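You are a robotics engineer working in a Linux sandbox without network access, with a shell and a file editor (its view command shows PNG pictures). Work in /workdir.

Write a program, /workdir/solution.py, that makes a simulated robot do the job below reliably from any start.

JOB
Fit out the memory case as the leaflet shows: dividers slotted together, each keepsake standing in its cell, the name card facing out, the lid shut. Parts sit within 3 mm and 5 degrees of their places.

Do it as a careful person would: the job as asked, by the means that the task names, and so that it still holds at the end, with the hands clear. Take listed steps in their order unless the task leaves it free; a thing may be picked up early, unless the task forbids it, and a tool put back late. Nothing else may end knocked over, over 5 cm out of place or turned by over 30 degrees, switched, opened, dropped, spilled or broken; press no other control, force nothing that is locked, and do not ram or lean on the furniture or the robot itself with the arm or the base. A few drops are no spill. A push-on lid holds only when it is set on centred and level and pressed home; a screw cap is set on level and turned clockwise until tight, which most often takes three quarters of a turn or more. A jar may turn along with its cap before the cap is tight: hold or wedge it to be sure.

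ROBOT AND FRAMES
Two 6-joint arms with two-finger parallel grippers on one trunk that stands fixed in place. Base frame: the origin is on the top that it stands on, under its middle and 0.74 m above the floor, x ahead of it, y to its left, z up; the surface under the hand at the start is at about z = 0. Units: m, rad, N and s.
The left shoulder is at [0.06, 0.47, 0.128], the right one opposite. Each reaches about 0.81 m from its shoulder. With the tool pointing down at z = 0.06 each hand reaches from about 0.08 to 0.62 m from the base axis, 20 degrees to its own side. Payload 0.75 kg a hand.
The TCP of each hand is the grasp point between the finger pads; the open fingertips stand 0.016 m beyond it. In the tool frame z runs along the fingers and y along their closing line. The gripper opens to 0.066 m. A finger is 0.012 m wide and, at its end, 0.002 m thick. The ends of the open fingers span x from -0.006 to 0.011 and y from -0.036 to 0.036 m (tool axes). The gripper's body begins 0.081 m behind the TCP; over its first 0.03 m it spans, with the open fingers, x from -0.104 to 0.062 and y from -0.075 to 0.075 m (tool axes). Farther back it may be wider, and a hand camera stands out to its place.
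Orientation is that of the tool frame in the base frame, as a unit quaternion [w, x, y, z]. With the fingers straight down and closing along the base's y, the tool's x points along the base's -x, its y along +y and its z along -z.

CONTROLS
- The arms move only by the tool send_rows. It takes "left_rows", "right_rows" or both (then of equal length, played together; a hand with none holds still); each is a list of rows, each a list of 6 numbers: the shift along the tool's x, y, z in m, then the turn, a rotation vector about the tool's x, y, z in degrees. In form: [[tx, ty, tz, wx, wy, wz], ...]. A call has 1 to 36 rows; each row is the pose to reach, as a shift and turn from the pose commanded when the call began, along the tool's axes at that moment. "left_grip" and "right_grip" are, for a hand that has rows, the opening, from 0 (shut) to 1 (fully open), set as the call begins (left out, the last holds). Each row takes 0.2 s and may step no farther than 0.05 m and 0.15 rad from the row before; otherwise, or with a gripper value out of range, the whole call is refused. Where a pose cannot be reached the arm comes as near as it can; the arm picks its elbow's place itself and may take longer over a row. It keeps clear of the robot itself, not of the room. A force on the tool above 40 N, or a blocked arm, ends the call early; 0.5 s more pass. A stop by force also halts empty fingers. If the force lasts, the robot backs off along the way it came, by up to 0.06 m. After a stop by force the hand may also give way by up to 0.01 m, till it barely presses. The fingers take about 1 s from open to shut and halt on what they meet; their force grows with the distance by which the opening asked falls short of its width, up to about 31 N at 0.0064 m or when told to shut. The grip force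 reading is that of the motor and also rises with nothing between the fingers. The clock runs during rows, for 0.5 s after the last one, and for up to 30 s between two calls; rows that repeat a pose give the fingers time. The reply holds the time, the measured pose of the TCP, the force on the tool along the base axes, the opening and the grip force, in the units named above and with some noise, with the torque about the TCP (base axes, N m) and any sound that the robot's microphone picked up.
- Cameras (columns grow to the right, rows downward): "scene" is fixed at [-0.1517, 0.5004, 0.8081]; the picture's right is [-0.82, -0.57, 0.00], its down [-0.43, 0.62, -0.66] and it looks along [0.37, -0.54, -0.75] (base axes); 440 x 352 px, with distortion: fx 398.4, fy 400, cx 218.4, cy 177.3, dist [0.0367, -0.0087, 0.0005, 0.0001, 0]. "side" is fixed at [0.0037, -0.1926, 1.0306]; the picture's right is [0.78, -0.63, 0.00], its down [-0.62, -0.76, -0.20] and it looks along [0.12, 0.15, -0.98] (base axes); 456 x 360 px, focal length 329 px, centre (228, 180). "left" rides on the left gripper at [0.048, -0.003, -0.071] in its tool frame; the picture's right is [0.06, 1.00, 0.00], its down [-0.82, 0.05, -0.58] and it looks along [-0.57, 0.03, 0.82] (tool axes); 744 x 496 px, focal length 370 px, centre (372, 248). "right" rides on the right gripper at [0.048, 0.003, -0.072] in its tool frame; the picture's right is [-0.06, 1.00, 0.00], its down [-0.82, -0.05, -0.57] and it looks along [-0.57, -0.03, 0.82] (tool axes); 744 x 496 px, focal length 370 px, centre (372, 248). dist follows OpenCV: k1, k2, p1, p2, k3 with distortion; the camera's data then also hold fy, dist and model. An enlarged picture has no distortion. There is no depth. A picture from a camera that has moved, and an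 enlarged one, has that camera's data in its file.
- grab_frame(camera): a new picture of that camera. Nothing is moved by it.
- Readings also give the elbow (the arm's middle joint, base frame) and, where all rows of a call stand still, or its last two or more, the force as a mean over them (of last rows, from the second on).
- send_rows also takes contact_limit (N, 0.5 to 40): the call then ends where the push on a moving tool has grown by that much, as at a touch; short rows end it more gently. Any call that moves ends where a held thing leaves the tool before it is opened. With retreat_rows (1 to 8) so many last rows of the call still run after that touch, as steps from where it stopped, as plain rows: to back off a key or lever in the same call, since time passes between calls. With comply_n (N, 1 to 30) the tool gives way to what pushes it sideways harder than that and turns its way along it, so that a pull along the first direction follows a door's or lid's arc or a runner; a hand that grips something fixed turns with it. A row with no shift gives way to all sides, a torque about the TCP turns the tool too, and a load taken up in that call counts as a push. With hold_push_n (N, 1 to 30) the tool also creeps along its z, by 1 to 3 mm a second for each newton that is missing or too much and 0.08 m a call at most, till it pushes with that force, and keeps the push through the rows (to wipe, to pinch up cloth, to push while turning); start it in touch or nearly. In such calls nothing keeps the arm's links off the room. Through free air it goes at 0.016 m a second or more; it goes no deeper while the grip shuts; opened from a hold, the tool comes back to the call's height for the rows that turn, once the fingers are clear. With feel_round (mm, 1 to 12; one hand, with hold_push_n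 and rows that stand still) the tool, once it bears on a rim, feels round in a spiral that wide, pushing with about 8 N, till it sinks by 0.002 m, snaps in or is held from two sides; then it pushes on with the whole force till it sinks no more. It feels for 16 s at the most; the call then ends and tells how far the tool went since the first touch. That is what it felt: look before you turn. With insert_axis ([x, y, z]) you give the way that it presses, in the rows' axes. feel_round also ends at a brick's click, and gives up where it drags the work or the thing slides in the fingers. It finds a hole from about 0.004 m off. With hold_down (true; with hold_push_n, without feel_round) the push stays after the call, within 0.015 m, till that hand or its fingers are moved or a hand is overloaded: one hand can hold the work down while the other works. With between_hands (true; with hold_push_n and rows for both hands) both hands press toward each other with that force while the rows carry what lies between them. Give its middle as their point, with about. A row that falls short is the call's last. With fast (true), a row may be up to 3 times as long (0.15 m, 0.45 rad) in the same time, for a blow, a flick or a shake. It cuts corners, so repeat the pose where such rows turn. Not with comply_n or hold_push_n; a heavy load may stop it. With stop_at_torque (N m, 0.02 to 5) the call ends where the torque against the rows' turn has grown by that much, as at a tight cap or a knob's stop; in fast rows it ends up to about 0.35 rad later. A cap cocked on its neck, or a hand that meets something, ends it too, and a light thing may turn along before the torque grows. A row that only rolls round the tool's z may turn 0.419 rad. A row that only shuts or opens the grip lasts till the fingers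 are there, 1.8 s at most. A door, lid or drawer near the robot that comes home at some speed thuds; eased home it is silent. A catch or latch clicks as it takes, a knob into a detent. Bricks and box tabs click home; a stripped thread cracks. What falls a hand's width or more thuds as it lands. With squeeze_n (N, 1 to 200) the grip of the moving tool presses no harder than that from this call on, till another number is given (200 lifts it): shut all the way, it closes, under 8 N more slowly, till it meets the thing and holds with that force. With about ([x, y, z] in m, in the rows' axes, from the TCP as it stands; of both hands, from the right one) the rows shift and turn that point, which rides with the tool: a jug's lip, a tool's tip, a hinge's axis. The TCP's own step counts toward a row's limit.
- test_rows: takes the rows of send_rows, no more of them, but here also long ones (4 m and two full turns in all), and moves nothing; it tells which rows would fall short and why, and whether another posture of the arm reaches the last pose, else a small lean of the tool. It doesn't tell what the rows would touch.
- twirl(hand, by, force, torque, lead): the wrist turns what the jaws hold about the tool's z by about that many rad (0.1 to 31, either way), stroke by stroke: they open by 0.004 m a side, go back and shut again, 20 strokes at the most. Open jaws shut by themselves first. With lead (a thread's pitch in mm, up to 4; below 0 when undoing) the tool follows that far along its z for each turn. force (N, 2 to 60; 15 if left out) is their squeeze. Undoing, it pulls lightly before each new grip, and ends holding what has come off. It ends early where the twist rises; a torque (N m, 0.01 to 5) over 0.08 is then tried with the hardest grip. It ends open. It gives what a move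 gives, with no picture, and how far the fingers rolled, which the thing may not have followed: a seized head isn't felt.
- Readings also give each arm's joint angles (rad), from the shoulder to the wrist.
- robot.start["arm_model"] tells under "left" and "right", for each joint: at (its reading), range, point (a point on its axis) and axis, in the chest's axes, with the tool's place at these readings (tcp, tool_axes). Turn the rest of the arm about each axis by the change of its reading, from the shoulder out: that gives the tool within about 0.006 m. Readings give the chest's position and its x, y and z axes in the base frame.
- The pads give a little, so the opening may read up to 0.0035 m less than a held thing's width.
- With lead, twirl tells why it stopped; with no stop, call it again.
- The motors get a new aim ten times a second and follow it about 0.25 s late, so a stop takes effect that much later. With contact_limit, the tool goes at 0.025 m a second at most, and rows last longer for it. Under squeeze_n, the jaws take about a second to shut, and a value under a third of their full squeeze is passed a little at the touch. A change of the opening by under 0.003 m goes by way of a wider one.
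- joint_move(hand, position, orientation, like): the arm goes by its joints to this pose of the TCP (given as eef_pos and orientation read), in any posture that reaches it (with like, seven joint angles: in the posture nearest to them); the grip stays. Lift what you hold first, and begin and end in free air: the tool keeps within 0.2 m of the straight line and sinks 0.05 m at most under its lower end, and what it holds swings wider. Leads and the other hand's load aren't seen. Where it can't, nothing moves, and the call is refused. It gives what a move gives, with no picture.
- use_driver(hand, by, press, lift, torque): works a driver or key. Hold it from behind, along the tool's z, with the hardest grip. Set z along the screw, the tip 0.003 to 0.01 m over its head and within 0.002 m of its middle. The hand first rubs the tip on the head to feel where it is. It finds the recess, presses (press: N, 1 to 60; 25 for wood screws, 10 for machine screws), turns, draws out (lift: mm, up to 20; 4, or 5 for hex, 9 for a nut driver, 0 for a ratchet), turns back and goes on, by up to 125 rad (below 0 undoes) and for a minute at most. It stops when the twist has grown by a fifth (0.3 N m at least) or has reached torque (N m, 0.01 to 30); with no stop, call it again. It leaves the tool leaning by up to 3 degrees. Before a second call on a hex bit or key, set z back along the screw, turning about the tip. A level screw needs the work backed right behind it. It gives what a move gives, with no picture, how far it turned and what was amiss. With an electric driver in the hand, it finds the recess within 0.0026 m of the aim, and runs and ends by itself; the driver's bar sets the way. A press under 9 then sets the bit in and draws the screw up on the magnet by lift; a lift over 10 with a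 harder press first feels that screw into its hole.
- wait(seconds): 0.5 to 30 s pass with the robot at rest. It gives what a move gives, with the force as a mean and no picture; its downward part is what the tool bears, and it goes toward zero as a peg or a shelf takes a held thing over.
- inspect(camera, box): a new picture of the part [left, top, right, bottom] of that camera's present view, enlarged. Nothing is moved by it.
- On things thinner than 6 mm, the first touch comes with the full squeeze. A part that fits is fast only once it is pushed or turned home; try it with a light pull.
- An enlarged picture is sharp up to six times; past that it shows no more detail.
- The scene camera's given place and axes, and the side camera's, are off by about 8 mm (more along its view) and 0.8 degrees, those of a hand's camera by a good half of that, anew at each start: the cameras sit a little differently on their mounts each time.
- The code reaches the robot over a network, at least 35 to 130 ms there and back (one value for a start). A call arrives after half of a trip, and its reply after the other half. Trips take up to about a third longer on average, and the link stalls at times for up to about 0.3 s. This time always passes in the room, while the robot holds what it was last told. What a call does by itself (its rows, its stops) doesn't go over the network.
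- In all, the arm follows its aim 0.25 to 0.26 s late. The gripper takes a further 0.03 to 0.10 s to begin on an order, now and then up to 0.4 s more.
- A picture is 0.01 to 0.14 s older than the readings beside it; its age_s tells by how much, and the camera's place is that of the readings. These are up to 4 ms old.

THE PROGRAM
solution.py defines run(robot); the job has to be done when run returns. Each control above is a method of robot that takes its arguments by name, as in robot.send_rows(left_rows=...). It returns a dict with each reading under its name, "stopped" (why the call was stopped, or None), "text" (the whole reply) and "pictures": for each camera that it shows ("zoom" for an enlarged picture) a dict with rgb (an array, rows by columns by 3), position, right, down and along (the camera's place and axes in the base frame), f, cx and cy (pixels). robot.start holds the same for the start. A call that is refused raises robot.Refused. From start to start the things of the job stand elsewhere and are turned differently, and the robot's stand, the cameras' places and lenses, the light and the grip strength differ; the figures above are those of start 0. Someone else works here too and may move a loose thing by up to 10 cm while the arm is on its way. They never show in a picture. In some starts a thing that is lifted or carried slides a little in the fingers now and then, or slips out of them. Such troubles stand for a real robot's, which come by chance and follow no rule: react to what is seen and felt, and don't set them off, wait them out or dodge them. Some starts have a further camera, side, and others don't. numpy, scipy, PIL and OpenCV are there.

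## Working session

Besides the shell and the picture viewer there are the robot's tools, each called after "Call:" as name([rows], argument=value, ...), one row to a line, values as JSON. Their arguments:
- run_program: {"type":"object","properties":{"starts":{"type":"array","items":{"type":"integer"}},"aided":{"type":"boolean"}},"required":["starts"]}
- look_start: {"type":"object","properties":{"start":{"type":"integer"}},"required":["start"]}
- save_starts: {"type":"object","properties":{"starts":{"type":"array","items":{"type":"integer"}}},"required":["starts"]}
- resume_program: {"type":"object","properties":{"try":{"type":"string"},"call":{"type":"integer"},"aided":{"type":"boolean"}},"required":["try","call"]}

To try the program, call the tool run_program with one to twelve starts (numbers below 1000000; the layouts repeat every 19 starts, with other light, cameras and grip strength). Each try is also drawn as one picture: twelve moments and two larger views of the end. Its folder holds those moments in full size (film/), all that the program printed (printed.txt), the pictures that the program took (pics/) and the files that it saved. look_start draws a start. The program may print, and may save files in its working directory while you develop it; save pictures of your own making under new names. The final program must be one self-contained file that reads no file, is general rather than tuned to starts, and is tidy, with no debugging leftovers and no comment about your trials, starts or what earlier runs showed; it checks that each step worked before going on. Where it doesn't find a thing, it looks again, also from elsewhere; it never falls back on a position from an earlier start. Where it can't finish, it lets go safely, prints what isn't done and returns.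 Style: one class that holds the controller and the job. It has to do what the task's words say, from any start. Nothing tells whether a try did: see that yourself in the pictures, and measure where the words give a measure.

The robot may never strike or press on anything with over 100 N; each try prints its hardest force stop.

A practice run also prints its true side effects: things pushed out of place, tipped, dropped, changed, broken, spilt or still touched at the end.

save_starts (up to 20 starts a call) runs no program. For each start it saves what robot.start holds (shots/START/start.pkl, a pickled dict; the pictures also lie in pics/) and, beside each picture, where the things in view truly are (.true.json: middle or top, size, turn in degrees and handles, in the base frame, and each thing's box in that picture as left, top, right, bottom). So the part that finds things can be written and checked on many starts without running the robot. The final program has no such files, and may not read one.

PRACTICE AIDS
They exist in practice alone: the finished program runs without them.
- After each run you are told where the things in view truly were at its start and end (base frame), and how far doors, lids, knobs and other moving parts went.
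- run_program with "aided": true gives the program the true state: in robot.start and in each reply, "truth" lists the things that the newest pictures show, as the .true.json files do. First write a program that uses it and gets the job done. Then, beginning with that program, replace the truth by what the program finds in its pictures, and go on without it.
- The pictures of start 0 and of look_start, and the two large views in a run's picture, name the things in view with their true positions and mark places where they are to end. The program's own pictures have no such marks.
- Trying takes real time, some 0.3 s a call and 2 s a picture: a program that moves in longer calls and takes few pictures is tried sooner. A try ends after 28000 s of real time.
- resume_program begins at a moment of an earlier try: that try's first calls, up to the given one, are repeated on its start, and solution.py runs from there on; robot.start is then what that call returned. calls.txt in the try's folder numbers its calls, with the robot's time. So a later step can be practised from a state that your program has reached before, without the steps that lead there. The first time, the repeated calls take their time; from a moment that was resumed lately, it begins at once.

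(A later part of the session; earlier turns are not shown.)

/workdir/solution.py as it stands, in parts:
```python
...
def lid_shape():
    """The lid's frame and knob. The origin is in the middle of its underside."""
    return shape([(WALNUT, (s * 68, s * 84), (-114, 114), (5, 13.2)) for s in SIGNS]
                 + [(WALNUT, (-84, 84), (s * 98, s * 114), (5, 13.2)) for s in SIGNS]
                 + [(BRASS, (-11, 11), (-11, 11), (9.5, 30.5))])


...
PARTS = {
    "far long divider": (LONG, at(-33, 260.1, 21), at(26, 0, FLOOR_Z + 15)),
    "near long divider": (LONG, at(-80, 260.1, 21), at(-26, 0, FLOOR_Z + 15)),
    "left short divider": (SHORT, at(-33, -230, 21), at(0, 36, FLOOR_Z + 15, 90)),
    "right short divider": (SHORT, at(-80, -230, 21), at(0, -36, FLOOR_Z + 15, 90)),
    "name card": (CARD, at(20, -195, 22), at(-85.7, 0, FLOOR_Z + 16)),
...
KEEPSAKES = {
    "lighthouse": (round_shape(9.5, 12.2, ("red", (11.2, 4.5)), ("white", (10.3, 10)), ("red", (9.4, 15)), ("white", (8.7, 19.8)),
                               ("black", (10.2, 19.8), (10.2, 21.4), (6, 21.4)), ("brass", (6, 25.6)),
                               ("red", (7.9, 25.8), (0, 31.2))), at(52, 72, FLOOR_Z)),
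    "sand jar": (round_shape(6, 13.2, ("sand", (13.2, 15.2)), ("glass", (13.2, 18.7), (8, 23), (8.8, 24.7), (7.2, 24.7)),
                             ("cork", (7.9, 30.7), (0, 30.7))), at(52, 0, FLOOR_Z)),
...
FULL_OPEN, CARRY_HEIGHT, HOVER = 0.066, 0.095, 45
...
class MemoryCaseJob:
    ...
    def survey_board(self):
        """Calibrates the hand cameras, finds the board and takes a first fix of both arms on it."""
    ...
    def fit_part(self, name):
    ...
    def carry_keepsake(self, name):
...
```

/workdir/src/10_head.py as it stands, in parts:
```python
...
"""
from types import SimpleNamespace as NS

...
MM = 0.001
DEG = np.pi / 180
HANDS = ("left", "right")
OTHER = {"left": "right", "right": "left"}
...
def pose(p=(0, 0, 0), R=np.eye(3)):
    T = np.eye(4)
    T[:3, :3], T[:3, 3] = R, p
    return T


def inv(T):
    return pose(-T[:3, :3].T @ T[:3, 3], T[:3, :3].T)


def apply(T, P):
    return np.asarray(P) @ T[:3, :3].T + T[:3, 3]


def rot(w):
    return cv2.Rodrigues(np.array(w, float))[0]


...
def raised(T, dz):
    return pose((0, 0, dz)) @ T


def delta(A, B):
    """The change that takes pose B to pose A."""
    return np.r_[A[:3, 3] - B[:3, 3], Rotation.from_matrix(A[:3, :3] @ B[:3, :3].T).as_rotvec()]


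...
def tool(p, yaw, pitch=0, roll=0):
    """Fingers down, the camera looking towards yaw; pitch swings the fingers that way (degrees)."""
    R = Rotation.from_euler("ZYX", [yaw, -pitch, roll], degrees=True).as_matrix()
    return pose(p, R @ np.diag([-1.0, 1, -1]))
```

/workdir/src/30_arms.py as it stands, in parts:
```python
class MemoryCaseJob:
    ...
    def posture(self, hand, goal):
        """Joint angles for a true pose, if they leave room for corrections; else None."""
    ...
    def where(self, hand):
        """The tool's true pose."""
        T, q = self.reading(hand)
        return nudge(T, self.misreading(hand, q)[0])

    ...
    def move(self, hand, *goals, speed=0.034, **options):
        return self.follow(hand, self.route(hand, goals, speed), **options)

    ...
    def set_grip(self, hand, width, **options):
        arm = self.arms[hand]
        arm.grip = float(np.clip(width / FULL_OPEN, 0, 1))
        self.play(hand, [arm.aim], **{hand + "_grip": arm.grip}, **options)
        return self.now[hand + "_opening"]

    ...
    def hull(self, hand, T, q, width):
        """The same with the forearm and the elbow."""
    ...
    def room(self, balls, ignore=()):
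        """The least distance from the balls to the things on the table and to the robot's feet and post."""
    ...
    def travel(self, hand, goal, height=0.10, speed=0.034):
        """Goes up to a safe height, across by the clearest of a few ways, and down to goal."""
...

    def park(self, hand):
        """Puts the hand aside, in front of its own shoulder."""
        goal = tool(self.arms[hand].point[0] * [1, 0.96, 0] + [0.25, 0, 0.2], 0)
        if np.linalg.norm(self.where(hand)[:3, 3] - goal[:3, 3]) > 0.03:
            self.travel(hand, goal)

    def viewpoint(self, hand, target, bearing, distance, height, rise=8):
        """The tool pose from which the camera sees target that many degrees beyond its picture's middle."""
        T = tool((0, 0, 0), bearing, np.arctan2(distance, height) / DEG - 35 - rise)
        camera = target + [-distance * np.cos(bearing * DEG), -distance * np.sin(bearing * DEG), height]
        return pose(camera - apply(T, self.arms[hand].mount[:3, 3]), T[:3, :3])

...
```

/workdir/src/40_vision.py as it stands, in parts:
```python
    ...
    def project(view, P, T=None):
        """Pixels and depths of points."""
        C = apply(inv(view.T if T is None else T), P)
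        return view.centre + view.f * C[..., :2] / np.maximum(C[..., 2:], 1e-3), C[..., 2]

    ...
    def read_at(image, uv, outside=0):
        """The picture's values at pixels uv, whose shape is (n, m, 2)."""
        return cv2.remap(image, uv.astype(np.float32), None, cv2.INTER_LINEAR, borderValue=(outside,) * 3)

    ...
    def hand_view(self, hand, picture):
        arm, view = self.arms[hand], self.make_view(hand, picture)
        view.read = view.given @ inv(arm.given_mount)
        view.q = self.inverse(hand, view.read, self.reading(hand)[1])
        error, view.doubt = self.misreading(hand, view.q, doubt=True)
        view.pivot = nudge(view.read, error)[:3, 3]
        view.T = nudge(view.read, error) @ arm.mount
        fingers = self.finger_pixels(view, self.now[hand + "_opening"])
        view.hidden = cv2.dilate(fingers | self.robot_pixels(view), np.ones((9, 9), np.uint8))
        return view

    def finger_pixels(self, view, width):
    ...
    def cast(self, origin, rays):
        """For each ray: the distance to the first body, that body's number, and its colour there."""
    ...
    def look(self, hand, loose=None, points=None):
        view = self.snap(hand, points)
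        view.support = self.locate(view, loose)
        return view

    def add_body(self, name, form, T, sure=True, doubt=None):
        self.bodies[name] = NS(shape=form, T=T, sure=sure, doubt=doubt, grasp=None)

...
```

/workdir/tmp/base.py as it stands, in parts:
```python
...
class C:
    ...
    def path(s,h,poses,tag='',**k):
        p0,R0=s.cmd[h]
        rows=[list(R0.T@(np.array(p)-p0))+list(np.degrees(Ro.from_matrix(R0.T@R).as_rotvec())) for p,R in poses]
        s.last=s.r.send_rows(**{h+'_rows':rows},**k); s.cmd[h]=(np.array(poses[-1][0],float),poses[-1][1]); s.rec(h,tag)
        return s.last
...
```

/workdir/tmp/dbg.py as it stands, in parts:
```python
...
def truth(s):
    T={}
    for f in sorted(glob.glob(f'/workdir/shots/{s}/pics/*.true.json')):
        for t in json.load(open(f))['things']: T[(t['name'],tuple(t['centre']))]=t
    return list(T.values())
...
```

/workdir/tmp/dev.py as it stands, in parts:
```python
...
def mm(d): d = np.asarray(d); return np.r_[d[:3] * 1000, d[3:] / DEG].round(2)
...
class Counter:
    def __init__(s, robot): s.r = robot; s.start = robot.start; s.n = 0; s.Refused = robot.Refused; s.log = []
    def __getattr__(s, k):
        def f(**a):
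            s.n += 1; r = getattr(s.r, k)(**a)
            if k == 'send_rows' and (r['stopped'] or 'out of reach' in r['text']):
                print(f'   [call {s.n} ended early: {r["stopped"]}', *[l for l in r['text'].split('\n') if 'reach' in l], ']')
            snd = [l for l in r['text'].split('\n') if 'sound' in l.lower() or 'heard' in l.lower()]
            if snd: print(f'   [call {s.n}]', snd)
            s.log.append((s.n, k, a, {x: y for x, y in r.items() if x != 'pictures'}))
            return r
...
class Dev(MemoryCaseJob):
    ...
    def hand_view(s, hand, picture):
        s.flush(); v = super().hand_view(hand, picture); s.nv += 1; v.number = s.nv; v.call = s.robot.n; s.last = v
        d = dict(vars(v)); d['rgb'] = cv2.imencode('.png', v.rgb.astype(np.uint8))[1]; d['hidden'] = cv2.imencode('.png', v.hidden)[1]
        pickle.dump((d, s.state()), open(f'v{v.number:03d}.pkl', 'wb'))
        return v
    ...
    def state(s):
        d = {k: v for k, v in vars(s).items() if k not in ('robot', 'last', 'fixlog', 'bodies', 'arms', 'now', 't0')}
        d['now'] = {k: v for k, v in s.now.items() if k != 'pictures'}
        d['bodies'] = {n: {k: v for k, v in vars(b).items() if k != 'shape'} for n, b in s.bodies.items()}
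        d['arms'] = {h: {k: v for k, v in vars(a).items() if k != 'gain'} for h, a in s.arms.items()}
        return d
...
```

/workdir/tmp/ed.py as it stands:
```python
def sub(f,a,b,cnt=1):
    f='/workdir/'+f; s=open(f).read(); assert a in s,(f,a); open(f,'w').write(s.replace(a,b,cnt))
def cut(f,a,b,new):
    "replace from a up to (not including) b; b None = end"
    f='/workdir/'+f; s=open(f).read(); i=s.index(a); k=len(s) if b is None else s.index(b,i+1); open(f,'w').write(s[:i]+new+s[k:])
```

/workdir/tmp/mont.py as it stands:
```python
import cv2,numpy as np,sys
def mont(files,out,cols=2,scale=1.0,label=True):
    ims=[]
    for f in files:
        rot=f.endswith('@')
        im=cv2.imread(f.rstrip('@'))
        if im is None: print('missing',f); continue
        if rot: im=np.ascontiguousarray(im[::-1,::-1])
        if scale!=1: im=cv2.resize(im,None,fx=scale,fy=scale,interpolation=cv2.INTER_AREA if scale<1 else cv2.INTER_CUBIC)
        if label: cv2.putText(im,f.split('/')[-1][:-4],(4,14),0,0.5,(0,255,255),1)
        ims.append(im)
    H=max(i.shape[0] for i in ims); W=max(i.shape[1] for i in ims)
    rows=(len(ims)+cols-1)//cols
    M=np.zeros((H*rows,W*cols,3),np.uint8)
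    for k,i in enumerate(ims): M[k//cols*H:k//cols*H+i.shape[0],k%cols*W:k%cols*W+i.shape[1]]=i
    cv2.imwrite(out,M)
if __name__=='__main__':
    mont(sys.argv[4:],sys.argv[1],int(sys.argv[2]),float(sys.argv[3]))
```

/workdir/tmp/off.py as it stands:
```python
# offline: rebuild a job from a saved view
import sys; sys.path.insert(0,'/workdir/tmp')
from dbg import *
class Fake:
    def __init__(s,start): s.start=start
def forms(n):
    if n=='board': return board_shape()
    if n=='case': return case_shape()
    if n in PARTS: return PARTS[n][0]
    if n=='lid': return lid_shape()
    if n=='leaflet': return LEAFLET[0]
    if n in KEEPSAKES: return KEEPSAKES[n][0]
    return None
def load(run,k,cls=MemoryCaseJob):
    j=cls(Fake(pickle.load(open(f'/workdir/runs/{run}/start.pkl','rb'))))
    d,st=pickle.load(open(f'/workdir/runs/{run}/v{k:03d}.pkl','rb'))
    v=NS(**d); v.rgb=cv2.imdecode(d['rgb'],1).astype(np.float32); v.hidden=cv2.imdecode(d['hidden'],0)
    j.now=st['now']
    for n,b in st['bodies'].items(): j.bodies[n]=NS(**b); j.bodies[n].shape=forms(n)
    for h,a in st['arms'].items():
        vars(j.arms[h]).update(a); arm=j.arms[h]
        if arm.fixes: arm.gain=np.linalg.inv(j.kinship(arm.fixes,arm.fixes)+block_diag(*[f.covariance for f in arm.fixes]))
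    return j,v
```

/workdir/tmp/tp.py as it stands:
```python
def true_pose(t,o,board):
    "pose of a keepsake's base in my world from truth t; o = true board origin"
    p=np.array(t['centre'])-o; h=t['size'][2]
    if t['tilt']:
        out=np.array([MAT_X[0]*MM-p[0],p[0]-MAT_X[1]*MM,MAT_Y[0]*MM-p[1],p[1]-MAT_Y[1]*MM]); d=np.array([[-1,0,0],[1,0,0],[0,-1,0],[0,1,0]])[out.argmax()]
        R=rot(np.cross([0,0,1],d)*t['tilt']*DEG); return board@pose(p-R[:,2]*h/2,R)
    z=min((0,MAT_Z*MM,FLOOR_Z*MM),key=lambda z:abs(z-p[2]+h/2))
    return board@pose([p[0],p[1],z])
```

```bash
cd /workdir; python3 - <<'E'
import sys; sys.path.insert(0,'tmp')
from ed import *
open('src/45_things.py','w').write('''    # ------------------------------------------------------------ finding loose things

    def in_sight(self, view, P, T=None):
        """Which points lie near enough in the open part of a view."""
        uv, depth = self.project(view, P, T)
        clear = cv2.dilate(view.fingers, np.ones((25, 25), np.uint8), borderValue=1)
        near = np.linalg.norm(P - (view.T if T is None else T)[:3, 3], axis=1) < 0.42
        return (self.read_at(clear, uv[None], 1)[0] == 0) & (depth > 0.02) & near

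    def explore(self, names, near=None):
        """Looks over the table, each time where least has been seen, until the named things are found."""
        ground = np.array(np.meshgrid(np.arange(-280, 301, 20), np.arange(-440, 421, 20), 20)).reshape(3, -1).T * MM
        ground = apply(self.bodies["board"].T, ground)
        unseen = np.array([self.room(np.array([[*p, 0]]), ["case", "lid", *KEEPSAKES]) > 0 for p in ground], float)
        if near is not None:
            unseen *= np.exp(-np.linalg.norm(ground - near, axis=1) / 0.06)
        places, covers = [], []
        for hand, arm in self.arms.items():
            view, side = self.hand_view(hand, self.robot.start["pictures"][hand]), -np.sign(arm.point[0, 1])
            view.fingers = self.finger_pixels(view, FULL_OPEN)
            for bearing, radius, yaw, pitch in itertools.product(range(0, 101, 20), (0.28, 0.38, 0.48), (-40, 0, 40), (-25, -8)):
                p = np.r_[arm.point[0, :2], 0.21] + rot([0, 0, side * bearing * DEG]) @ [radius, 0, 0]
                places.append((hand, tool(p, side * bearing + yaw, pitch)))
                covers.append(self.in_sight(view, ground, places[-1][1] @ arm.mount))
        covers, missing, looks = np.array(covers, float), set(names), 0
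        while missing and looks < 24 and covers.any():
            parked = np.array([self.is_parked(hand) for hand, _ in places])
            best = (covers @ unseen * np.where(parked, 0.5, 1)).argmax()
            hand, T = places[best]
            cover, covers[best] = covers[best].copy(), 0
            q = self.posture(hand, T)
            if q is None or self.room(self.hull(hand, T, q, FULL_OPEN)) < 0.02:
                continue
            self.park(OTHER[hand])
            self.travel(hand, T)
            view, looks = self.look(hand), looks + 1
            missing -= self.spot(view, missing)
            eye = view.T[:3, 3]
            unseen *= 1 - 0.4 * cover
            unseen[self.in_sight(view, ground) & (self.cast(eye, ground - eye)[0] > 0.96)] *= 0.1
        return missing

''')
sub('src/10_head.py','from types import','import itertools\nfrom types import')
sub('src/40_vision.py','''        fingers = self.finger_pixels(view, self.now[hand + "_opening"])
        view.hidden = cv2.dilate(fingers | self''','''        view.fingers = self.finger_pixels(view, self.now[hand + "_opening"])
        view.hidden = cv2.dilate(view.fingers | self''')
cut('src/30_arms.py','    def park(','    def viewpoint','''    def parking(self, hand):
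        """The hand's place aside, in front of its own shoulder."""
        return tool(self.arms[hand].point[0] * [1, 0.96, 0] + [0.25, 0, 0.2], 0)

    def is_parked(self, hand):
        return np.linalg.norm(np.array(self.now[hand + "_eef_pos"]) - self.parking(hand)[:3, 3]) < 0.05

    def park(self, hand):
        if not self.is_parked(hand):
            self.travel(hand, self.parking(hand))

''')
sub('tmp/dev.py','s.n = 0; s.Refused','s.truth = {t["name"]: t for t in robot.start.get("truth", [])}; s.fresh = set(); s.n = 0; s.Refused')
sub('tmp/dev.py',"            s.log.append(","            if r.get('pictures') and 'truth' in r: s.truth.update({t['name']: t for t in r['truth']}); s.fresh = {t['name'] for t in r['truth']}\n            s.log.append(")
sub('tmp/dev.py',"        d['now'] = ","        d['truth'] = dict(s.robot.truth); d['fresh'] = s.robot.fresh\n        d['now'] = ")
sub('tmp/dev.py',"d['hidden'] = cv2.imencode('.png', v.hidden)[1]","d['hidden'] = cv2.imencode('.png', v.hidden)[1]; d['fingers'] = cv2.imencode('.png', v.fingers)[1]")
sub('tmp/off.py',"    j.now=st['now']","    if 'fingers' in d: v.fingers=cv2.imdecode(d['fingers'],0)\n    j.now=st['now']; j.st=st")
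E
cat tmp/tp.py > tmp/aid.py; cat >> tmp/aid.py <<'E'
KN={'lighthouse':'model lighthouse','sand jar':'little sand jar','shell':'sea urchin shell','compass':'pocket compass','pebble':'beach pebble','buoy':'model buoy','reel':'kite string reel','larch cone':'larch cone','film tub':'green-topped film tub'}
def origin(j):
    L=[t for t in j.robot.start['truth'] if t['name']=='long divider']
    if not L: return np.array([.265,-.015,0])
    return np.array([min(t['centre'][0] for t in L)+.080,L[0]['centre'][1]-.260,0])
def tpose(j,n): return true_pose(j.robot.truth[KN[n]],origin(j),j.bodies['board'].T)
E
cat > tmp/e6.py <<'E'
def spot(j,view,names):
    j.nspot=getattr(j,'nspot',0)+1; print('explore',view.camera,view.support is not None,j.nv)
    return set(names) if j.nspot>=8 else set()
def sight(j,hand,name):
    b=j.bodies[name]; v=j.look(hand)
    c=apply(b.T,[0,0,.015])+.04*np.array(np.meshgrid([-1,1],[-1,1],[-.4,.4])).reshape(3,-1).T
    T=tpose(j,name); t=j.robot.truth[KN[name]]
    print('   sight',v.support is not None,'view',j.nv,'true-believed',mm(delta(T,b.T))[:3],'tilt',t['tilt'],KN[name] in j.robot.fresh)
    b.T=T
Dev.spot=spot; Dev.sight=sight
def main(j):
    j.survey_board()
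    for n in KN:
        if KN[n] in j.robot.truth: j.add_body(n,KEEPSAKES[n][0],tpose(j,n),sure=False)
    t=j.robot.truth['glazed lid']; j.add_body('lid',lid_shape(),j.bodies['board'].T@pose([*(np.array(t['centre'])-origin(j))[:2],.006],rot([0,0,(t['yaw']+90)*DEG])),sure=False)
    j.stage='explore'; j.explore(['x'])
    for n in KN: j.add_body(n,KEEPSAKES[n][0],tpose(j,n),sure=False)
    j.park('left'); j.park('right')
    for n in list(PARTS)[:4]:
        print(n, j.robot.n); j.stage=n
        if n=='left short divider': j.park('left')
        j.fit_part(n)
    for n in KEEPSAKES:
        print(n, j.robot.n); j.stage=n
        for k in range(3):
            try: j.carry_keepsake(n)
            except Trouble as e:
                print('  TROUBLE',e)
                for h in HANDS:
                    j.arms[h].held=None
                    if j.where(h)[2,3]<.09: j.set_grip(h,.045); j.move(h,raised(j.where(h),.06),free=False)
                    j.set_grip(h,FULL_OPEN)
            if np.linalg.norm((inv(j.bodies['case'].T@KEEPSAKES[n][1])@j.bodies[n].T)[:3,3])<.004: break
    j.stage='final'; j.nspot=5; j.explore(['x'],j.bodies['case'].T[:3,3])
E
python3 build.py tmp/dev.py tmp/aid.py tmp/e6.py; python3 -c "import ast;ast.parse(open('solution.py').read())"
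```

```text
(no output)
```

Call:
run_program(starts=[0,6], aided=true)

```text
start 0: the program ran to its end; ended at 549 s after 389 calls; force stops 0; side effects: none; picture: runs/014_start0/film.png
truly, at the start (base frame, m): long divider middle [0.185, 0.245, 0.021], turned -90.0 degrees; short divider middle [0.185, -0.245, 0.021], turned -90.0 degrees; long divider middle [0.232, 0.245, 0.021], turned -90.0 degrees; short divider middle [0.232, -0.245, 0.021], turned -90.0 degrees; model lighthouse middle [0.137, -0.149, 0.018], turned 13.0 degrees; little sand jar middle [0.265, -0.319, 0.022], turned 72.0 degrees; sea urchin shell middle [0.402, 0.091, 0.017], turned -29.0 degrees; pocket compass middle [0.384, -0.34, 0.013], turned 33.0 degrees; beach pebble middle [0.138, 0.045, 0.012], turned 6.0 degrees; model buoy middle [0.163, -0.35, 0.021], turned 86.0 degrees; kite string reel middle [0.324, -0.279, 0.019], turned 2.0 degrees; larch cone middle [0.238, -0.383, 0.022], turned -100.0 degrees; green-topped film tub middle [0.064, 0.143, 0.015], turned -105.0 degrees; glazed lid middle [0.358, 0.25, 0.021], turned -90.0 degrees; seaside name card middle [0.285, -0.21, 0.022], turned -90.0 degrees; memory case middle [0.262, -0.015, 0.028], turned -90.0 degrees
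truly, at the end (base frame, m): long divider middle [0.239, -0.014, 0.026], turned -90.0 degrees; short divider middle [0.265, -0.051, 0.026], turned 180.0 degrees; long divider middle [0.291, -0.015, 0.026], turned -90.0 degrees; short divider middle [0.265, 0.021, 0.026], turned 179.0 degrees; model lighthouse middle [0.315, 0.057, 0.027], turned -62.0 degrees; little sand jar middle [0.318, -0.015, 0.027], turned 44.0 degrees; sea urchin shell middle [0.317, -0.085, 0.022], turned -48.0 degrees; pocket compass middle [0.264, 0.055, 0.018], turned 19.0 degrees; beach pebble middle [0.264, -0.016, 0.021], turned 37.0 degrees; model buoy middle [0.265, -0.086, 0.026], turned 86.0 degrees; kite string reel middle [0.213, 0.057, 0.024], turned 3.0 degrees; larch cone middle [0.212, -0.014, 0.027], turned -116.0 degrees; green-topped film tub middle [0.212, -0.087, 0.026], turned -14.0 degrees; glazed lid middle [0.358, 0.25, 0.021], turned -90.0 degrees; seaside name card middle [0.285, -0.21, 0.022], turned -90.0 degrees; memory case middle [0.262, -0.015, 0.028], turned -90.0 degrees
.3, -1.5] call 210
   sight True view 63 true-believed [ 0.74 -0.33  0.01] tilt 0 True
shell 214
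   sight True view 64 true-believed [  2.6  -45.94   0.  ] tilt 0 True
   grasp 0.0 of 34.6 0.0 [-1.36 -0.11 -0.31 -0.07 -0.22  0.05]
  TROUBLE the shell is not between the fingers
   sight True view 65 true-believed [  2.26 -35.94   0.  ] tilt 0 True
   grasp 33.4 of 34.6 14.2 [-0.59  1.07 -0.02 -0.21  0.12  0.15]
   above True 33.4 view 66
   put [ 0.16 -0.27  1.7  -0.04 -0.07 -0.12] [-1.2, -1.2, 3.8] call 252
   sight True view 67 true-believed [-1.35  1.7   0.  ] tilt 0 True
compass 256
   sight True view 68 true-believed [0. 0. 0.] tilt 0 True
   grasp 33.7 of 34.6 12.6 [-0.5  -0.07 -0.86  0.19  0.01  0.  ]
   above True 33.7 view 69
   put [-0.1  -0.71 -0.33  0.01  0.06 -0.12] [4.9, 15.7, -0.5] call 272
   sight True view 70 true-believed [-0.21  0.1   0.01] tilt 0 True
pebble 276
   sight True view 71 true-believed [0. 0. 0.] tilt 17 True
   grasp 34.5 of 35.4 14.6 [-0.79 -0.21 -1.19  0.32  0.29 -0.12]
   above True 34.5 view 72
   put [-0.02  0.35  1.42  0.12 -0.05  0.08] [1.5, -1.3, -5.2] call 291
   sight True view 73 true-believed [-1.41  0.08  0.01] tilt 0 True
buoy 295
   sight True view 74 true-believed [0. 0. 0.] tilt 0 True
   grasp 29.7 of 31.0 12.7 [ 0.83 -0.75 -0.19  0.03 -0.11  0.06]
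   above True 29.7 view 75
   put [-0.29  0.29  1.07  0.16 -0.1   0.09] [4.7, 9.5, -2.2] call 313
   sight True view 76 true-believed [-0.7   0.2   0.01] tilt 0 True
reel 317
   sight True view 77 true-believed [0. 0. 0.] tilt 0 True
   grasp 26.4 of 30.2 15.3 [ 0.54  0.6   2.42 -0.18  0.3  -0.12]
   above True 26.4 view 78
   put [ 0.35 -0.65 -0.27 -0.29 -0.04  0.03] [3.3, 9.9, -1.8] call 335
   sight True view 79 true-believed [0.53 0.23 0.02] tilt 0 True
larch cone 339
   sight True view 80 true-believed [0. 0. 0.] tilt 0 True
   grasp 28.6 of 30.0 15.0 [ 0.86 -0.91 -1.58  0.14 -0.09 -0.1 ]
   above True 28.6 view 81
   put [-0.23  1.3   1.02  0.35  0.08 -0.17] [1.6, 5.9, -2.6] call 362
   sight True view 82 true-believed [-0.45  1.34  0.02] tilt 0 True
film tub 366
   sight True view 83 true-believed [0. 0. 0.] tilt 0 True
   grasp 29.9 of 32.4 12.2 [-0.62  1.03 -1.68  0.15 -0.05 -0.1 ]
   above True 29.9 view 84
   put [-0.06 -0.41  0.83 -0.07 -0.04  0.02] [2.4, -11.1, -0.6] call 379
   sight True view 85 true-believed [-1.58  0.24  0.02] tilt 0 True
explore left True 88
explore left True 89
explore left True 90
calls 389 views 90 robot time 549.1 real 758

start 6: the program ran to its end; ended at 281 s after 191 calls; force stops 0; side effects: none; picture: runs/014_start6/film.png
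truly, at the start (base frame, m): long divider middle [0.185, 0.245, 0.021], turned -90.0 degrees; short divider middle [0.185, -0.245, 0.021], turned -90.0 degrees; long divider middle [0.232, 0.245, 0.021], turned -90.0 degrees; short divider middle [0.232, -0.245, 0.021], turned -90.0 degrees; model lighthouse middle [0.458, -0.087, 0.02], turned 98.0 degrees; little sand jar middle [0.105, -0.289, 0.016], turned 155.0 degrees; sea urchin shell middle [0.323, -0.198, 0.017], turned 173.0 degrees; pocket compass middle [0.457, -0.254, 0.011], turned -86.0 degrees; beach pebble middle [0.138, -0.21, 0.012], turned -131.0 degrees; model buoy middle [0.399, -0.353, 0.021], turned -122.0 degrees; kite string reel middle [0.226, -0.365, 0.019], turned -35.0 degrees; larch cone middle [0.505, -0.355, 0.016], turned -170.0 degrees; green-topped film tub middle [0.342, 0.176, 0.021], turned -14.0 degrees; glazed lid middle [0.42, 0.329, 0.02], turned -14.0 degrees; seaside name card middle [0.285, -0.21, 0.022], turned -90.0 degrees; memory case middle [0.262, -0.015, 0.028], turned -90.0 degrees
truly, at the end (base frame, m): long divider middle [0.238, -0.014, 0.026], turned -90.0 degrees; short divider middle [0.265, -0.05, 0.026], turned -180.0 degrees; long divider middle [0.29, -0.014, 0.026], turned -90.0 degrees; short divider middle [0.264, 0.022, 0.026], turned -180.0 degrees; model lighthouse middle [0.318, 0.058, 0.027], turned -22.0 degrees; little sand jar middle [0.105, -0.289, 0.016], turned 155.0 degrees; sea urchin shell middle [0.323, -0.198, 0.017], turned 173.0 degrees; pocket compass middle [0.457, -0.254, 0.011], turned -86.0 degrees; beach pebble middle [0.138, -0.21, 0.012], turned -131.0 degrees; model buoy middle [0.399, -0.353, 0.021], turned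 -122.0 degrees; kite string reel middle [0.226, -0.365, 0.019], turned -35.0 degrees; larch cone middle [0.505, -0.355, 0.016], turned -170.0 degrees; green-topped film tub middle [0.342, 0.176, 0.021], turned -14.0 degrees; glazed lid middle [0.42, 0.329, 0.02], turned -14.0 degrees; seaside name card middle [0.285, -0.21, 0.022], turned -90.0 degrees; green project board middle [0.3, -0.01, 0.009], turned -90.0 degrees
]] [0.0, 3.5, -1.2] [-4.5, -7.6, -0.8] call 140 view 49
   gate
      own [ 0.97 65.  ] change [ 0.51  0.23 -0.59 -0.21 -0.07  0.14] y -0.58
       [[0.0, 0.7, 7.1], [0.1, 0.7, 6.6]] [-0.2, 3.1, 0.3] [-1.2, -1.2, 2.3] call 144 view 51
   home
      own [ 0.79 41.  ] change [-0.42  0.37  0.36 -0.09  0.01 -0.21] y -0.15
       [[-0.3, 1.2, 0.1], [-0.3, 1.2, 0.2]] [-0.3, 2.6, -0.5] [0.9, 0.4, 5.7] call 147 view 53
True
       [[-0.3, 1.0, -0.0], [-0.6, 1.0, -0.3]] [0.4, 2.1, 1.0] [0.1, 0.4, -3.1] call 151 view 54
lighthouse 151
   sight True view 55 true-believed [ 0.24 -0.01 -0.13] tilt 28 True
   grasp 21.2 of 20.8 16.0 [-0.02 -0.91 -1.42 -0.04  0.12 -0.04]
   above True 21.2 view 56
   put [-0.06 -0.52  1.1  -0.12 -0.04 -0.17] [1.1, -0.2, 2.9] call 164
   sight True view 57 true-believed [ 1.   -0.03  0.  ] tilt 0 True
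   sight True view 58 true-believed [0. 0. 0.] tilt 0 True
   grasp 21.6 of 20.8 16.2 [-1.45  0.25 -2.83 -0.1  -0.36  0.04]
   above True 21.6 view 59
   put [ 0.5  -0.27  3.29 -0.01 -0.12 -0.04] [-6.0, -10.3, -1.7] call 185
   sight True view 60 true-believed [2.03 0.84 0.02] tilt 0 True
sand jar 189
  TROUBLE the right hand has no clear way
Traceback (most recent call last):
  File "solution.py", line 1294, in main
    try: j.carry_keepsake(n)
         ~~~~~~~~~~~~~~~~^^^
  File "solution.py", line 1180, in carry_keepsake
    self.travel(hand, body.T @ take @ at(0, 0, -HOVER), CARRY_HEIGHT)
    ~~~~~~~~~~~^^^^^^^^^^^^^^^^^^^^^^^^^^^^^^^^^^^^^^^^^^^^^^^^^^^^^^
  File "solution.py", line 493, in travel
    raise Trouble(f"the {hand} hand has no clear way")
<run_path>.Trouble: the right hand has no clear way

During handling of the above exception, another exception occurred:

Traceback (most recent call last):
  File "solution.py", line 1248, in run
    try: main(j)
         ~~~~^^^
  File "solution.py", line 1299, in main
    if j.where(h)[2,3]<.09: j.set_grip(h,.045); j.move(h,raised(j.where(h),.06),free=False)
                                                ~~~~~~^^^^^^^^^^^^^^^^^^^^^^^^^^^^^^^^^^^^^
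  File "solution.py", line 407, in move
    return self.follow(hand, self.route(hand, goals, speed), **options)
                             ~~~~~~~~~~^^^^^^^^^^^^^^^^^^^^
  File "solution.py", line 377, in route
    b = self.to_read(hand, goal)
  File "solution.py", line 351, in to_read
    raise Trouble(f"the {hand} hand cannot reach there")
<run_path>.Trouble: the right hand cannot reach there

calls 191 views 60 robot time 281.2 real 420
```

```bash
cd /workdir
grep -v '^      ' runs/014_start0/printed.txt | head -60; grep -v '^      ' runs/014_start6/printed.txt | head -50; grep -n "shell" -A12 runs/014_start0/printed.txt | head -5; sed -n 212,235p runs/014_start0/calls.txt | cut -c1-150
```

```text
explore left True 7
explore left True 8
explore left True 9
explore right True 10
explore right True 11
explore right True 12
explore right True 13
explore left True 14
far long divider 25
   grasp 0.0033 30.7 [-0.98 -0.13  0.04  0.25 -0.01 -0.17]
   rim
   gate
   home
True
near long divider 55
   grasp 0.0033 31.0 [-1.13 -0.49 -0.02  0.08  0.17  0.07]
   rim
   gate
   home
True
left short divider 84
   grasp 0.0033 30.8 [-1.05 -0.71 -0.61  0.05 -0.23  0.03]
   rim
   gate
   home
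True
right short divider 117
   grasp 0.0033 30.8 [ 1.47 -0.45  0.1   0.04  0.34 -0.33]
   rim
   gate
   home
True
lighthouse 150
   sight True view 55 true-believed [-1.   -0.03  0.  ] tilt 16 True
   grasp 20.5 of 20.8 13.9 [-0.03 -0.07  0.25  0.03 -0.01 -0.12]
   above True 20.5 view 56
   put [-0.17  0.45  1.53  0.27 -0.02 -0.1 ] [6.2, 16.3, 2.7] call 168
   sight True view 57 true-believed [-1.03 -0.36  0.01] tilt 0 True
sand jar 172
   sight True view 58 true-believed [0. 0. 0.] tilt 0 True
   grasp 26.0 of 26.4 14.0 [-1.07  0.47 -2.01 -0.26 -0.56  0.13]
   above True 26.0 view 59
   put [ 1.12  0.59  2.79  0.28 -0.41  0.02] [6.1, 11.2, -1.6] call 192
   sight True view 60 true-believed [6.8  2.91 0.01] tilt 0 True
   sight True view 61 true-believed [0. 0. 0.] tilt 0 True
   grasp 26.0 of 26.4 13.7 [-0.74 -0.57 -0.37  0.22  0.11 -0.02]
   above True 26.0 view 62
   put [ 0.21 -0.07  0.73  0.11 -0.07 -0.  ] [7.6, 11.3, -1.5] call 210
   sight True view 63 true-believed [ 0.74 -0.33  0.01] tilt 0 True
shell 214
   sight True view 64 true-believed [  2.6  -45.94   0.  ] tilt 0 True
   grasp 0.0 of 34.6 0.0 [-1.36 -0.11 -0.31 -0.07 -0.22  0.05]
  TROUBLE the shell is not between the fingers
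   sight True view 65 true-believed [  2.26 -35.94   0.  ] tilt 0 True
   grasp 33.4 of 34.6 14.2 [-0.59  1.07 -0.02 -0.21  0.12  0.15]
   above True 33.4 view 66
   put [ 0.16 -0.27  1.7  -0.04 -0.07 -0.12] [-1.2, -1.2, 3.8] call 252
   sight True view 67 true-believed [-1.35  1.7   0.  ] tilt 0 True
compass 256
   sight True view 68 true-believed [0. 0. 0.] tilt 0 True
explore left True 7
explore left True 8
explore left True 9
explore right True 10
explore right True 11
explore right True 12
explore left True 13
explore left True 14
far long divider 24
   grasp 0.0032 32.9 [-0.62 -0.76  0.24  0.09 -0.3  -0.4 ]
   rim
   gate
   home
True
near long divider 54
   grasp 0.0032 32.7 [ 0.24 -0.02  0.82 -0.02  0.22 -0.06]
   rim
   gate
   home
True
left short divider 86
   grasp 0.0032 33.0 [ 0.41 -0.14  0.21  0.03  0.08 -0.27]
   rim
   gate
   home
True
right short divider 121
   grasp 0.0032 33.0 [ 0.75 -0.39 -0.37  0.21  0.17  0.32]
   rim
   gate
   home
True
lighthouse 151
   sight True view 55 true-believed [ 0.24 -0.01 -0.13] tilt 28 True
   grasp 21.2 of 20.8 16.0 [-0.02 -0.91 -1.42 -0.04  0.12 -0.04]
   above True 21.2 view 56
   put [-0.06 -0.52  1.1  -0.12 -0.04 -0.17] [1.1, -0.2, 2.9] call 164
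   sight True view 57 true-believed [ 1.   -0.03  0.  ] tilt 0 True
   sight True view 58 true-believed [0. 0. 0.] tilt 0 True
   grasp 21.6 of 20.8 16.2 [-1.45  0.25 -2.83 -0.1  -0.36  0.04]
   above True 21.6 view 59
   put [ 0.5  -0.27  3.29 -0.01 -0.12 -0.04] [-6.0, -10.3, -1.7] call 185
   sight True view 60 true-believed [2.03 0.84 0.02] tilt 0 True
sand jar 189
  TROUBLE the right hand has no clear way
Traceback (most recent call last):
  File "solution.py", line 1294, in main
    try: j.carry_keepsake(n)
  File "solution.py", line 1180, in carry_keepsake
    self.travel(hand, body.T @ take @ at(0, 0, -HOVER), CARRY_HEIGHT)
86:shell 214
87-   sight True view 64 true-believed [  2.6  -45.94   0.  ] tilt 0 True
88-   grasp 0.0 of 34.6 0.0 [-1.36 -0.11 -0.31 -0.07 -0.22  0.05]
89:  TROUBLE the shell is not between the fingers
90-   sight True view 65 true-believed [  2.26 -35.94   0.  ] tilt 0 True
212 294.0 s send_rows
213 295.6 s send_rows
214 295.6 s grab_frame
215 302.2 s send_rows
216 305.6 s send_rows
217 305.7 s grab_frame
218 307.1 s send_rows
219 308.0 s send_rows
220 308.8 s send_rows
221 309.6 s send_rows
222 310.4 s send_rows
223 311.2 s send_rows
224 312.4 s send_rows
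225 313.1 s send_rows
226 313.9 s send_rows
227 314.7 s send_rows
228 317.5 s send_rows
229 318.9 s send_rows
230 319.9 s send_rows
231 321.1 s send_rows
232 321.8 s send_rows
233 328.7 s send_rows
234 332.8 s send_rows
235 332.8 s grab_frame
```

View /workdir/runs/014_start0/film.png

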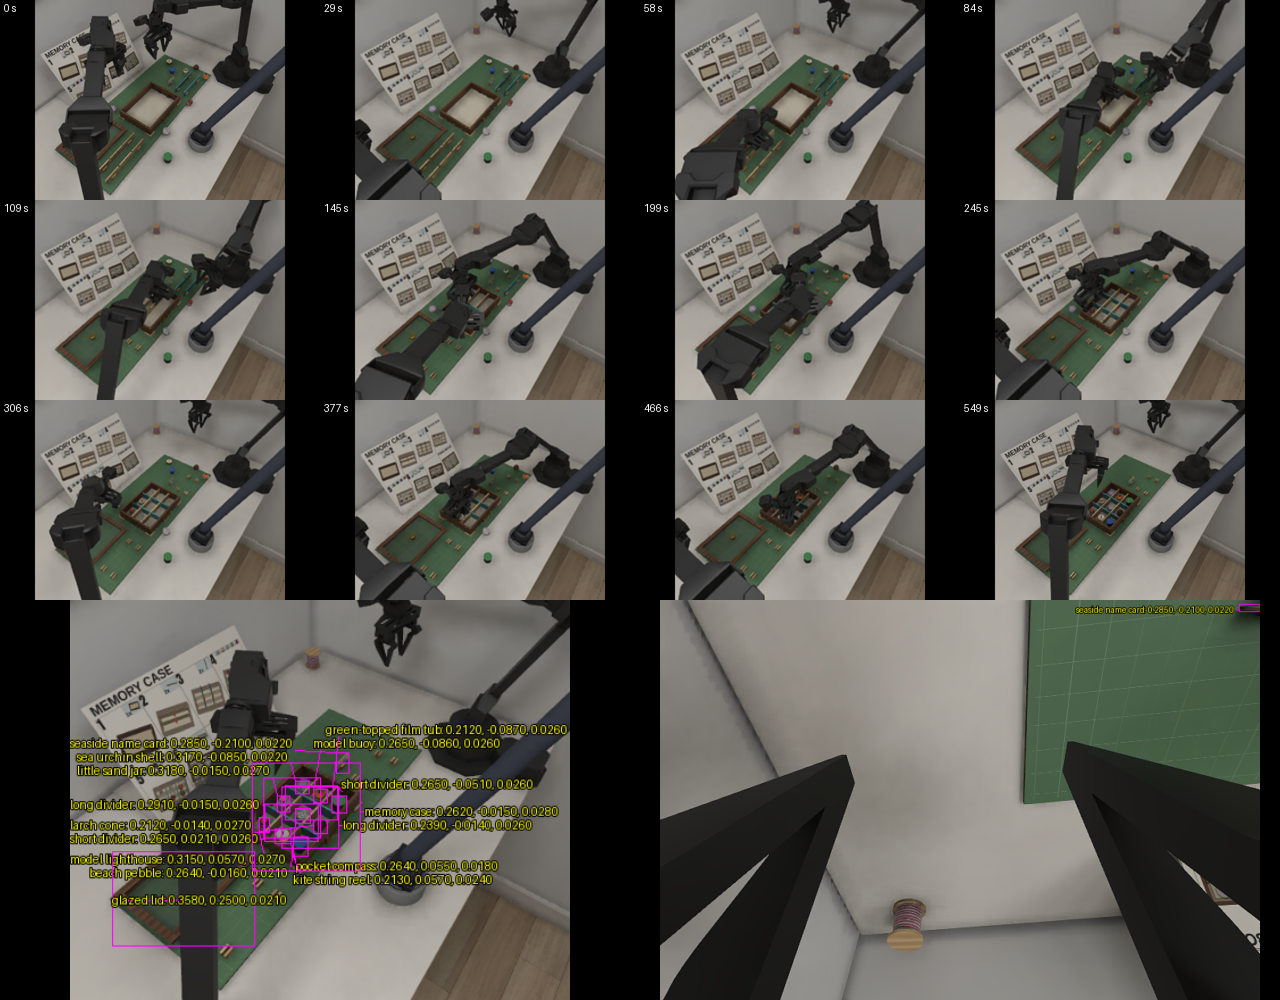

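```bash
cd /workdir; r=runs/014_start0; python3 tmp/mont.py tmp/a.png 3 0.72 $r/v058.jpg $r/v059.jpg $r/v060.jpg $r/v062.jpg $r/v064.jpg $r/v065.jpg $r/v066.jpg $r/v067.jpg $r/v070.jpg $r/v072.jpg $r/v073.jpg $r/v088.jpg; python3 - <<'E'
import pickle,sys
sys.path.insert(0,'tmp')
from off import *
f,log=pickle.load(open('runs/014_start0/log.pkl','rb'))
last=None
for n,k,a,r in log:
    for t in r.get('truth',[]):
        if 'urchin' in t['name'] and t['centre']!=last: last=t['centre']; print(n,k,r.get('time'),t)
for n,k,a,r in log[186:196]+log[214:234]: print(n,k,r.get('time'),r.get('left_eef_pos'),r.get('right_eef_pos'),r.get('right_opening'),r.get('right_ft_force'),r.get('left_opening'),'truth' in r)
E
```

```text
1 send_rows 3.4 {'name': 'sea urchin shell', 'centre': [0.402, 0.091, 0.017], 'size': [0.035, 0.035, 0.022], 'yaw': -29.0, 'tilt': 0, 'foot_top_z': [0.006, 0.028]}
216 send_rows 305.6 {'name': 'sea urchin shell', 'centre': [0.403, 0.066, 0.017], 'size': [0.035, 0.035, 0.022], 'yaw': -21.0, 'tilt': 0, 'foot_top_z': [0.006, 0.028]}
217 grab_frame None {'name': 'sea urchin shell', 'centre': [0.403, 0.045, 0.017], 'size': [0.035, 0.035, 0.022], 'yaw': -20.0, 'tilt': 0, 'foot_top_z': [0.006, 0.028]}
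218 send_rows 307.1 {'name': 'sea urchin shell', 'centre': [0.404, 0.009, 0.017], 'size': [0.035, 0.035, 0.022], 'yaw': -19.0, 'tilt': 0, 'foot_top_z': [0.006, 0.028]}
244 send_rows 341.7 {'name': 'sea urchin shell', 'centre': [0.404, 0.008, 0.017], 'size': [0.035, 0.035, 0.022], 'yaw': -19.0, 'tilt': 2, 'foot_top_z': [0.006, 0.029]}
245 send_rows 342.9 {'name': 'sea urchin shell', 'centre': [0.405, 0.009, 0.029], 'size': [0.035, 0.035, 0.022], 'yaw': -19.0, 'tilt': 2, 'foot_top_z': [0.018, 0.041]}
246 send_rows 345.5 {'name': 'sea urchin shell', 'centre': [0.316, -0.087, 0.089], 'size': [0.035, 0.035, 0.022], 'yaw': -49.0, 'tilt': 2, 'foot_top_z': [0.077, 0.101]}
247 grab_frame None {'name': 'sea urchin shell', 'centre': [0.315, -0.087, 0.089], 'size': [0.035, 0.035, 0.022], 'yaw': -49.0, 'tilt': 2, 'foot_top_z': [0.077, 0.101]}
248 send_rows 347.4 {'name': 'sea urchin shell', 'centre': [0.314, -0.088, 0.058], 'size': [0.035, 0.035, 0.022], 'yaw': -49.0, 'tilt': 2, 'foot_top_z': [0.046, 0.07]}
249 send_rows 349.2 {'name': 'sea urchin shell', 'centre': [0.315, -0.087, 0.024], 'size': [0.035, 0.035, 0.022], 'yaw': -49.0, 'tilt': 2, 'foot_top_z': [0.013, 0.036]}
250 send_rows 350.0 {'name': 'sea urchin shell', 'centre': [0.314, -0.087, 0.023], 'size': [0.035, 0.035, 0.022], 'yaw': -49.0, 'tilt': 2, 'foot_top_z': [0.011, 0.034]}
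251 send_rows 350.9 {'name': 'sea urchin shell', 'centre': [0.315, -0.088, 0.025], 'size': [0.035, 0.035, 0.022], 'yaw': -49.0, 'tilt': 2, 'foot_top_z': [0.013, 0.036]}
252 send_rows 351.7 {'name': 'sea urchin shell', 'centre': [0.316, -0.088, 0.024], 'size': [0.035, 0.035, 0.022], 'yaw': -49.0, 'tilt': 2, 'foot_top_z': [0.012, 0.035]}
253 send_rows 353.5 {'name': 'sea urchin shell', 'centre': [0.315, -0.086, 0.022], 'size': [0.035, 0.035, 0.022], 'yaw': -48.0, 'tilt': 0, 'foot_top_z': [0.011, 0.033]}
273 send_rows 382.3 {'name': 'sea urchin shell', 'centre': [0.315, -0.084, 0.022], 'size': [0.035, 0.035, 0.022], 'yaw': -48.0, 'tilt': 0, 'foot_top_z': [0.011, 0.033]}
274 send_rows 384.1 {'name': 'sea urchin shell', 'centre': [0.315, -0.085, 0.022], 'size': [0.035, 0.035, 0.022], 'yaw': -48.0, 'tilt': 0, 'foot_top_z': [0.011, 0.033]}
314 send_rows 440.8 {'name': 'sea urchin shell', 'centre': [0.315, -0.086, 0.022], 'size': [0.035, 0.035, 0.022], 'yaw': -48.0, 'tilt': 0, 'foot_top_z': [0.011, 0.033]}
336 send_rows 473.3 {'name': 'sea urchin shell', 'centre': [0.317, -0.085, 0.022], 'size': [0.035, 0.035, 0.022], 'yaw': -48.0, 'tilt': 0, 'foot_top_z': [0.011, 0.033]}
187 send_rows 265.7 [0.333, 0.452, 0.2006] [0.3221, -0.0184, 0.0317] 0.026 [0.7, 1.1, 2.6] 0.0658 True
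188 send_rows 266.5 [0.333, 0.452, 0.2006] [0.3206, -0.0189, 0.0301] 0.026 [3.9, 5.4, -3.3] 0.0658 True
189 send_rows 267.3 [0.333, 0.452, 0.2006] [0.3221, -0.018, 0.0327] 0.026 [3.4, 4.2, -3.0] 0.0658 True
190 send_rows 268.1 [0.333, 0.452, 0.2006] [0.3214, -0.0173, 0.0328] 0.026 [-1.5, -0.8, 0.9] 0.0658 True
191 send_rows 268.8 [0.333, 0.452, 0.2006] [0.3204, -0.0179, 0.0307] 0.026 [-3.3, -4.4, 0.4] 0.0658 True
192 send_rows 269.6 [0.333, 0.452, 0.2006] [0.3221, -0.017, 0.0334] 0.026 [6.1, 11.2, -1.6] 0.0658 True
193 send_rows 271.0 [0.333, 0.452, 0.2006] [0.3227, -0.0162, 0.0336] 0.0389 [2.3, 5.9, 0.6] 0.0658 True
194 send_rows 272.8 [0.333, 0.452, 0.2006] [0.321, -0.0178, 0.0838] 0.0389 [0.4, 0.5, -5.2] 0.0658 True
195 send_rows 274.4 [0.333, 0.4521, 0.2006] [0.3215, -0.0169, 0.0839] 0.066 [2.2, 4.4, 0.9] 0.0658 True
196 grab_frame None None None None None None True
215 send_rows 302.2 [0.3331, 0.4521, 0.2005] [0.2953, -0.4492, 0.2017] 0.066 [-0.2, 0.2, -4.4] 0.0658 True
216 send_rows 305.6 [0.3953, 0.1025, 0.0723] [0.2957, -0.449, 0.2027] 0.066 [0.4, 1.4, -4.5] 0.0658 True
217 grab_frame None None None None None None True
218 send_rows 307.1 [0.3964, 0.0509, 0.0592] [0.2959, -0.449, 0.203] 0.066 [0.5, 1.2, -3.4] 0.0477 True
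219 send_rows 308.0 [0.3973, 0.0516, 0.0559] [0.2959, -0.449, 0.2031] 0.066 [-0.1, 1.1, -2.7] 0.0477 True
220 send_rows 308.8 [0.397, 0.0516, 0.0568] [0.2961, -0.4492, 0.2032] 0.066 [-0.7, 1.1, -2.1] 0.0477 True
221 send_rows 309.6 [0.3978, 0.0517, 0.0575] [0.2962, -0.4492, 0.2033] 0.066 [0.4, 1.3, -2.5] 0.0477 True
222 send_rows 310.4 [0.3986, 0.0518, 0.0586] [0.2962, -0.4492, 0.2034] 0.066 [1.1, 0.8, -1.4] 0.0477 True
223 send_rows 311.2 [0.3996, 0.0544, 0.0558] [0.2963, -0.4492, 0.2035] 0.066 [1.1, 1.4, -2.7] 0.0477 True
224 send_rows 312.4 [0.4044, 0.0431, 0.0306] [0.2963, -0.4492, 0.2037] 0.066 [0.6, 1.3, -1.6] 0.0477 True
225 send_rows 313.1 [0.4026, 0.0443, 0.0294] [0.2965, -0.4492, 0.2039] 0.066 [0.4, 1.4, -1.5] 0.0477 True
226 send_rows 313.9 [0.4023, 0.0444, 0.0293] [0.2965, -0.4492, 0.204] 0.066 [1.5, 0.1, -2.0] 0.0477 True
227 send_rows 314.7 [0.4023, 0.0444, 0.0292] [0.2965, -0.4493, 0.2041] 0.066 [0.5, 0.8, -1.4] 0.0477 True
228 send_rows 317.5 [0.4023, 0.0446, 0.0283] [0.2966, -0.4493, 0.2044] 0.066 [0.9, 1.6, -1.5] 0.0 True
229 send_rows 318.9 [0.4021, 0.0447, 0.0283] [0.2966, -0.4492, 0.2044] 0.066 [1.1, 1.0, -1.7] 0.0453 True
230 send_rows 319.9 [0.4022, 0.0449, 0.0915] [0.2966, -0.4492, 0.2045] 0.066 [0.4, -0.1, -1.7] 0.0453 True
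231 send_rows 321.1 [0.4032, 0.0452, 0.0939] [0.2966, -0.4492, 0.2046] 0.066 [0.7, 0.9, -1.4] 0.066 True
232 send_rows 321.8 [0.4032, 0.0452, 0.0942] [0.2967, -0.4493, 0.2047] 0.066 [0.9, 0.5, -1.1] 0.066 True
233 send_rows 328.7 [0.3293, 0.4531, 0.2046] [0.2969, -0.4493, 0.2053] 0.066 [1.0, 1.0, -0.9] 0.066 True
234 send_rows 332.8 [0.3294, 0.4531, 0.2057] [0.3964, 0.0398, 0.0846] 0.066 [-0.3, -1.0, 1.4] 0.066 True
```

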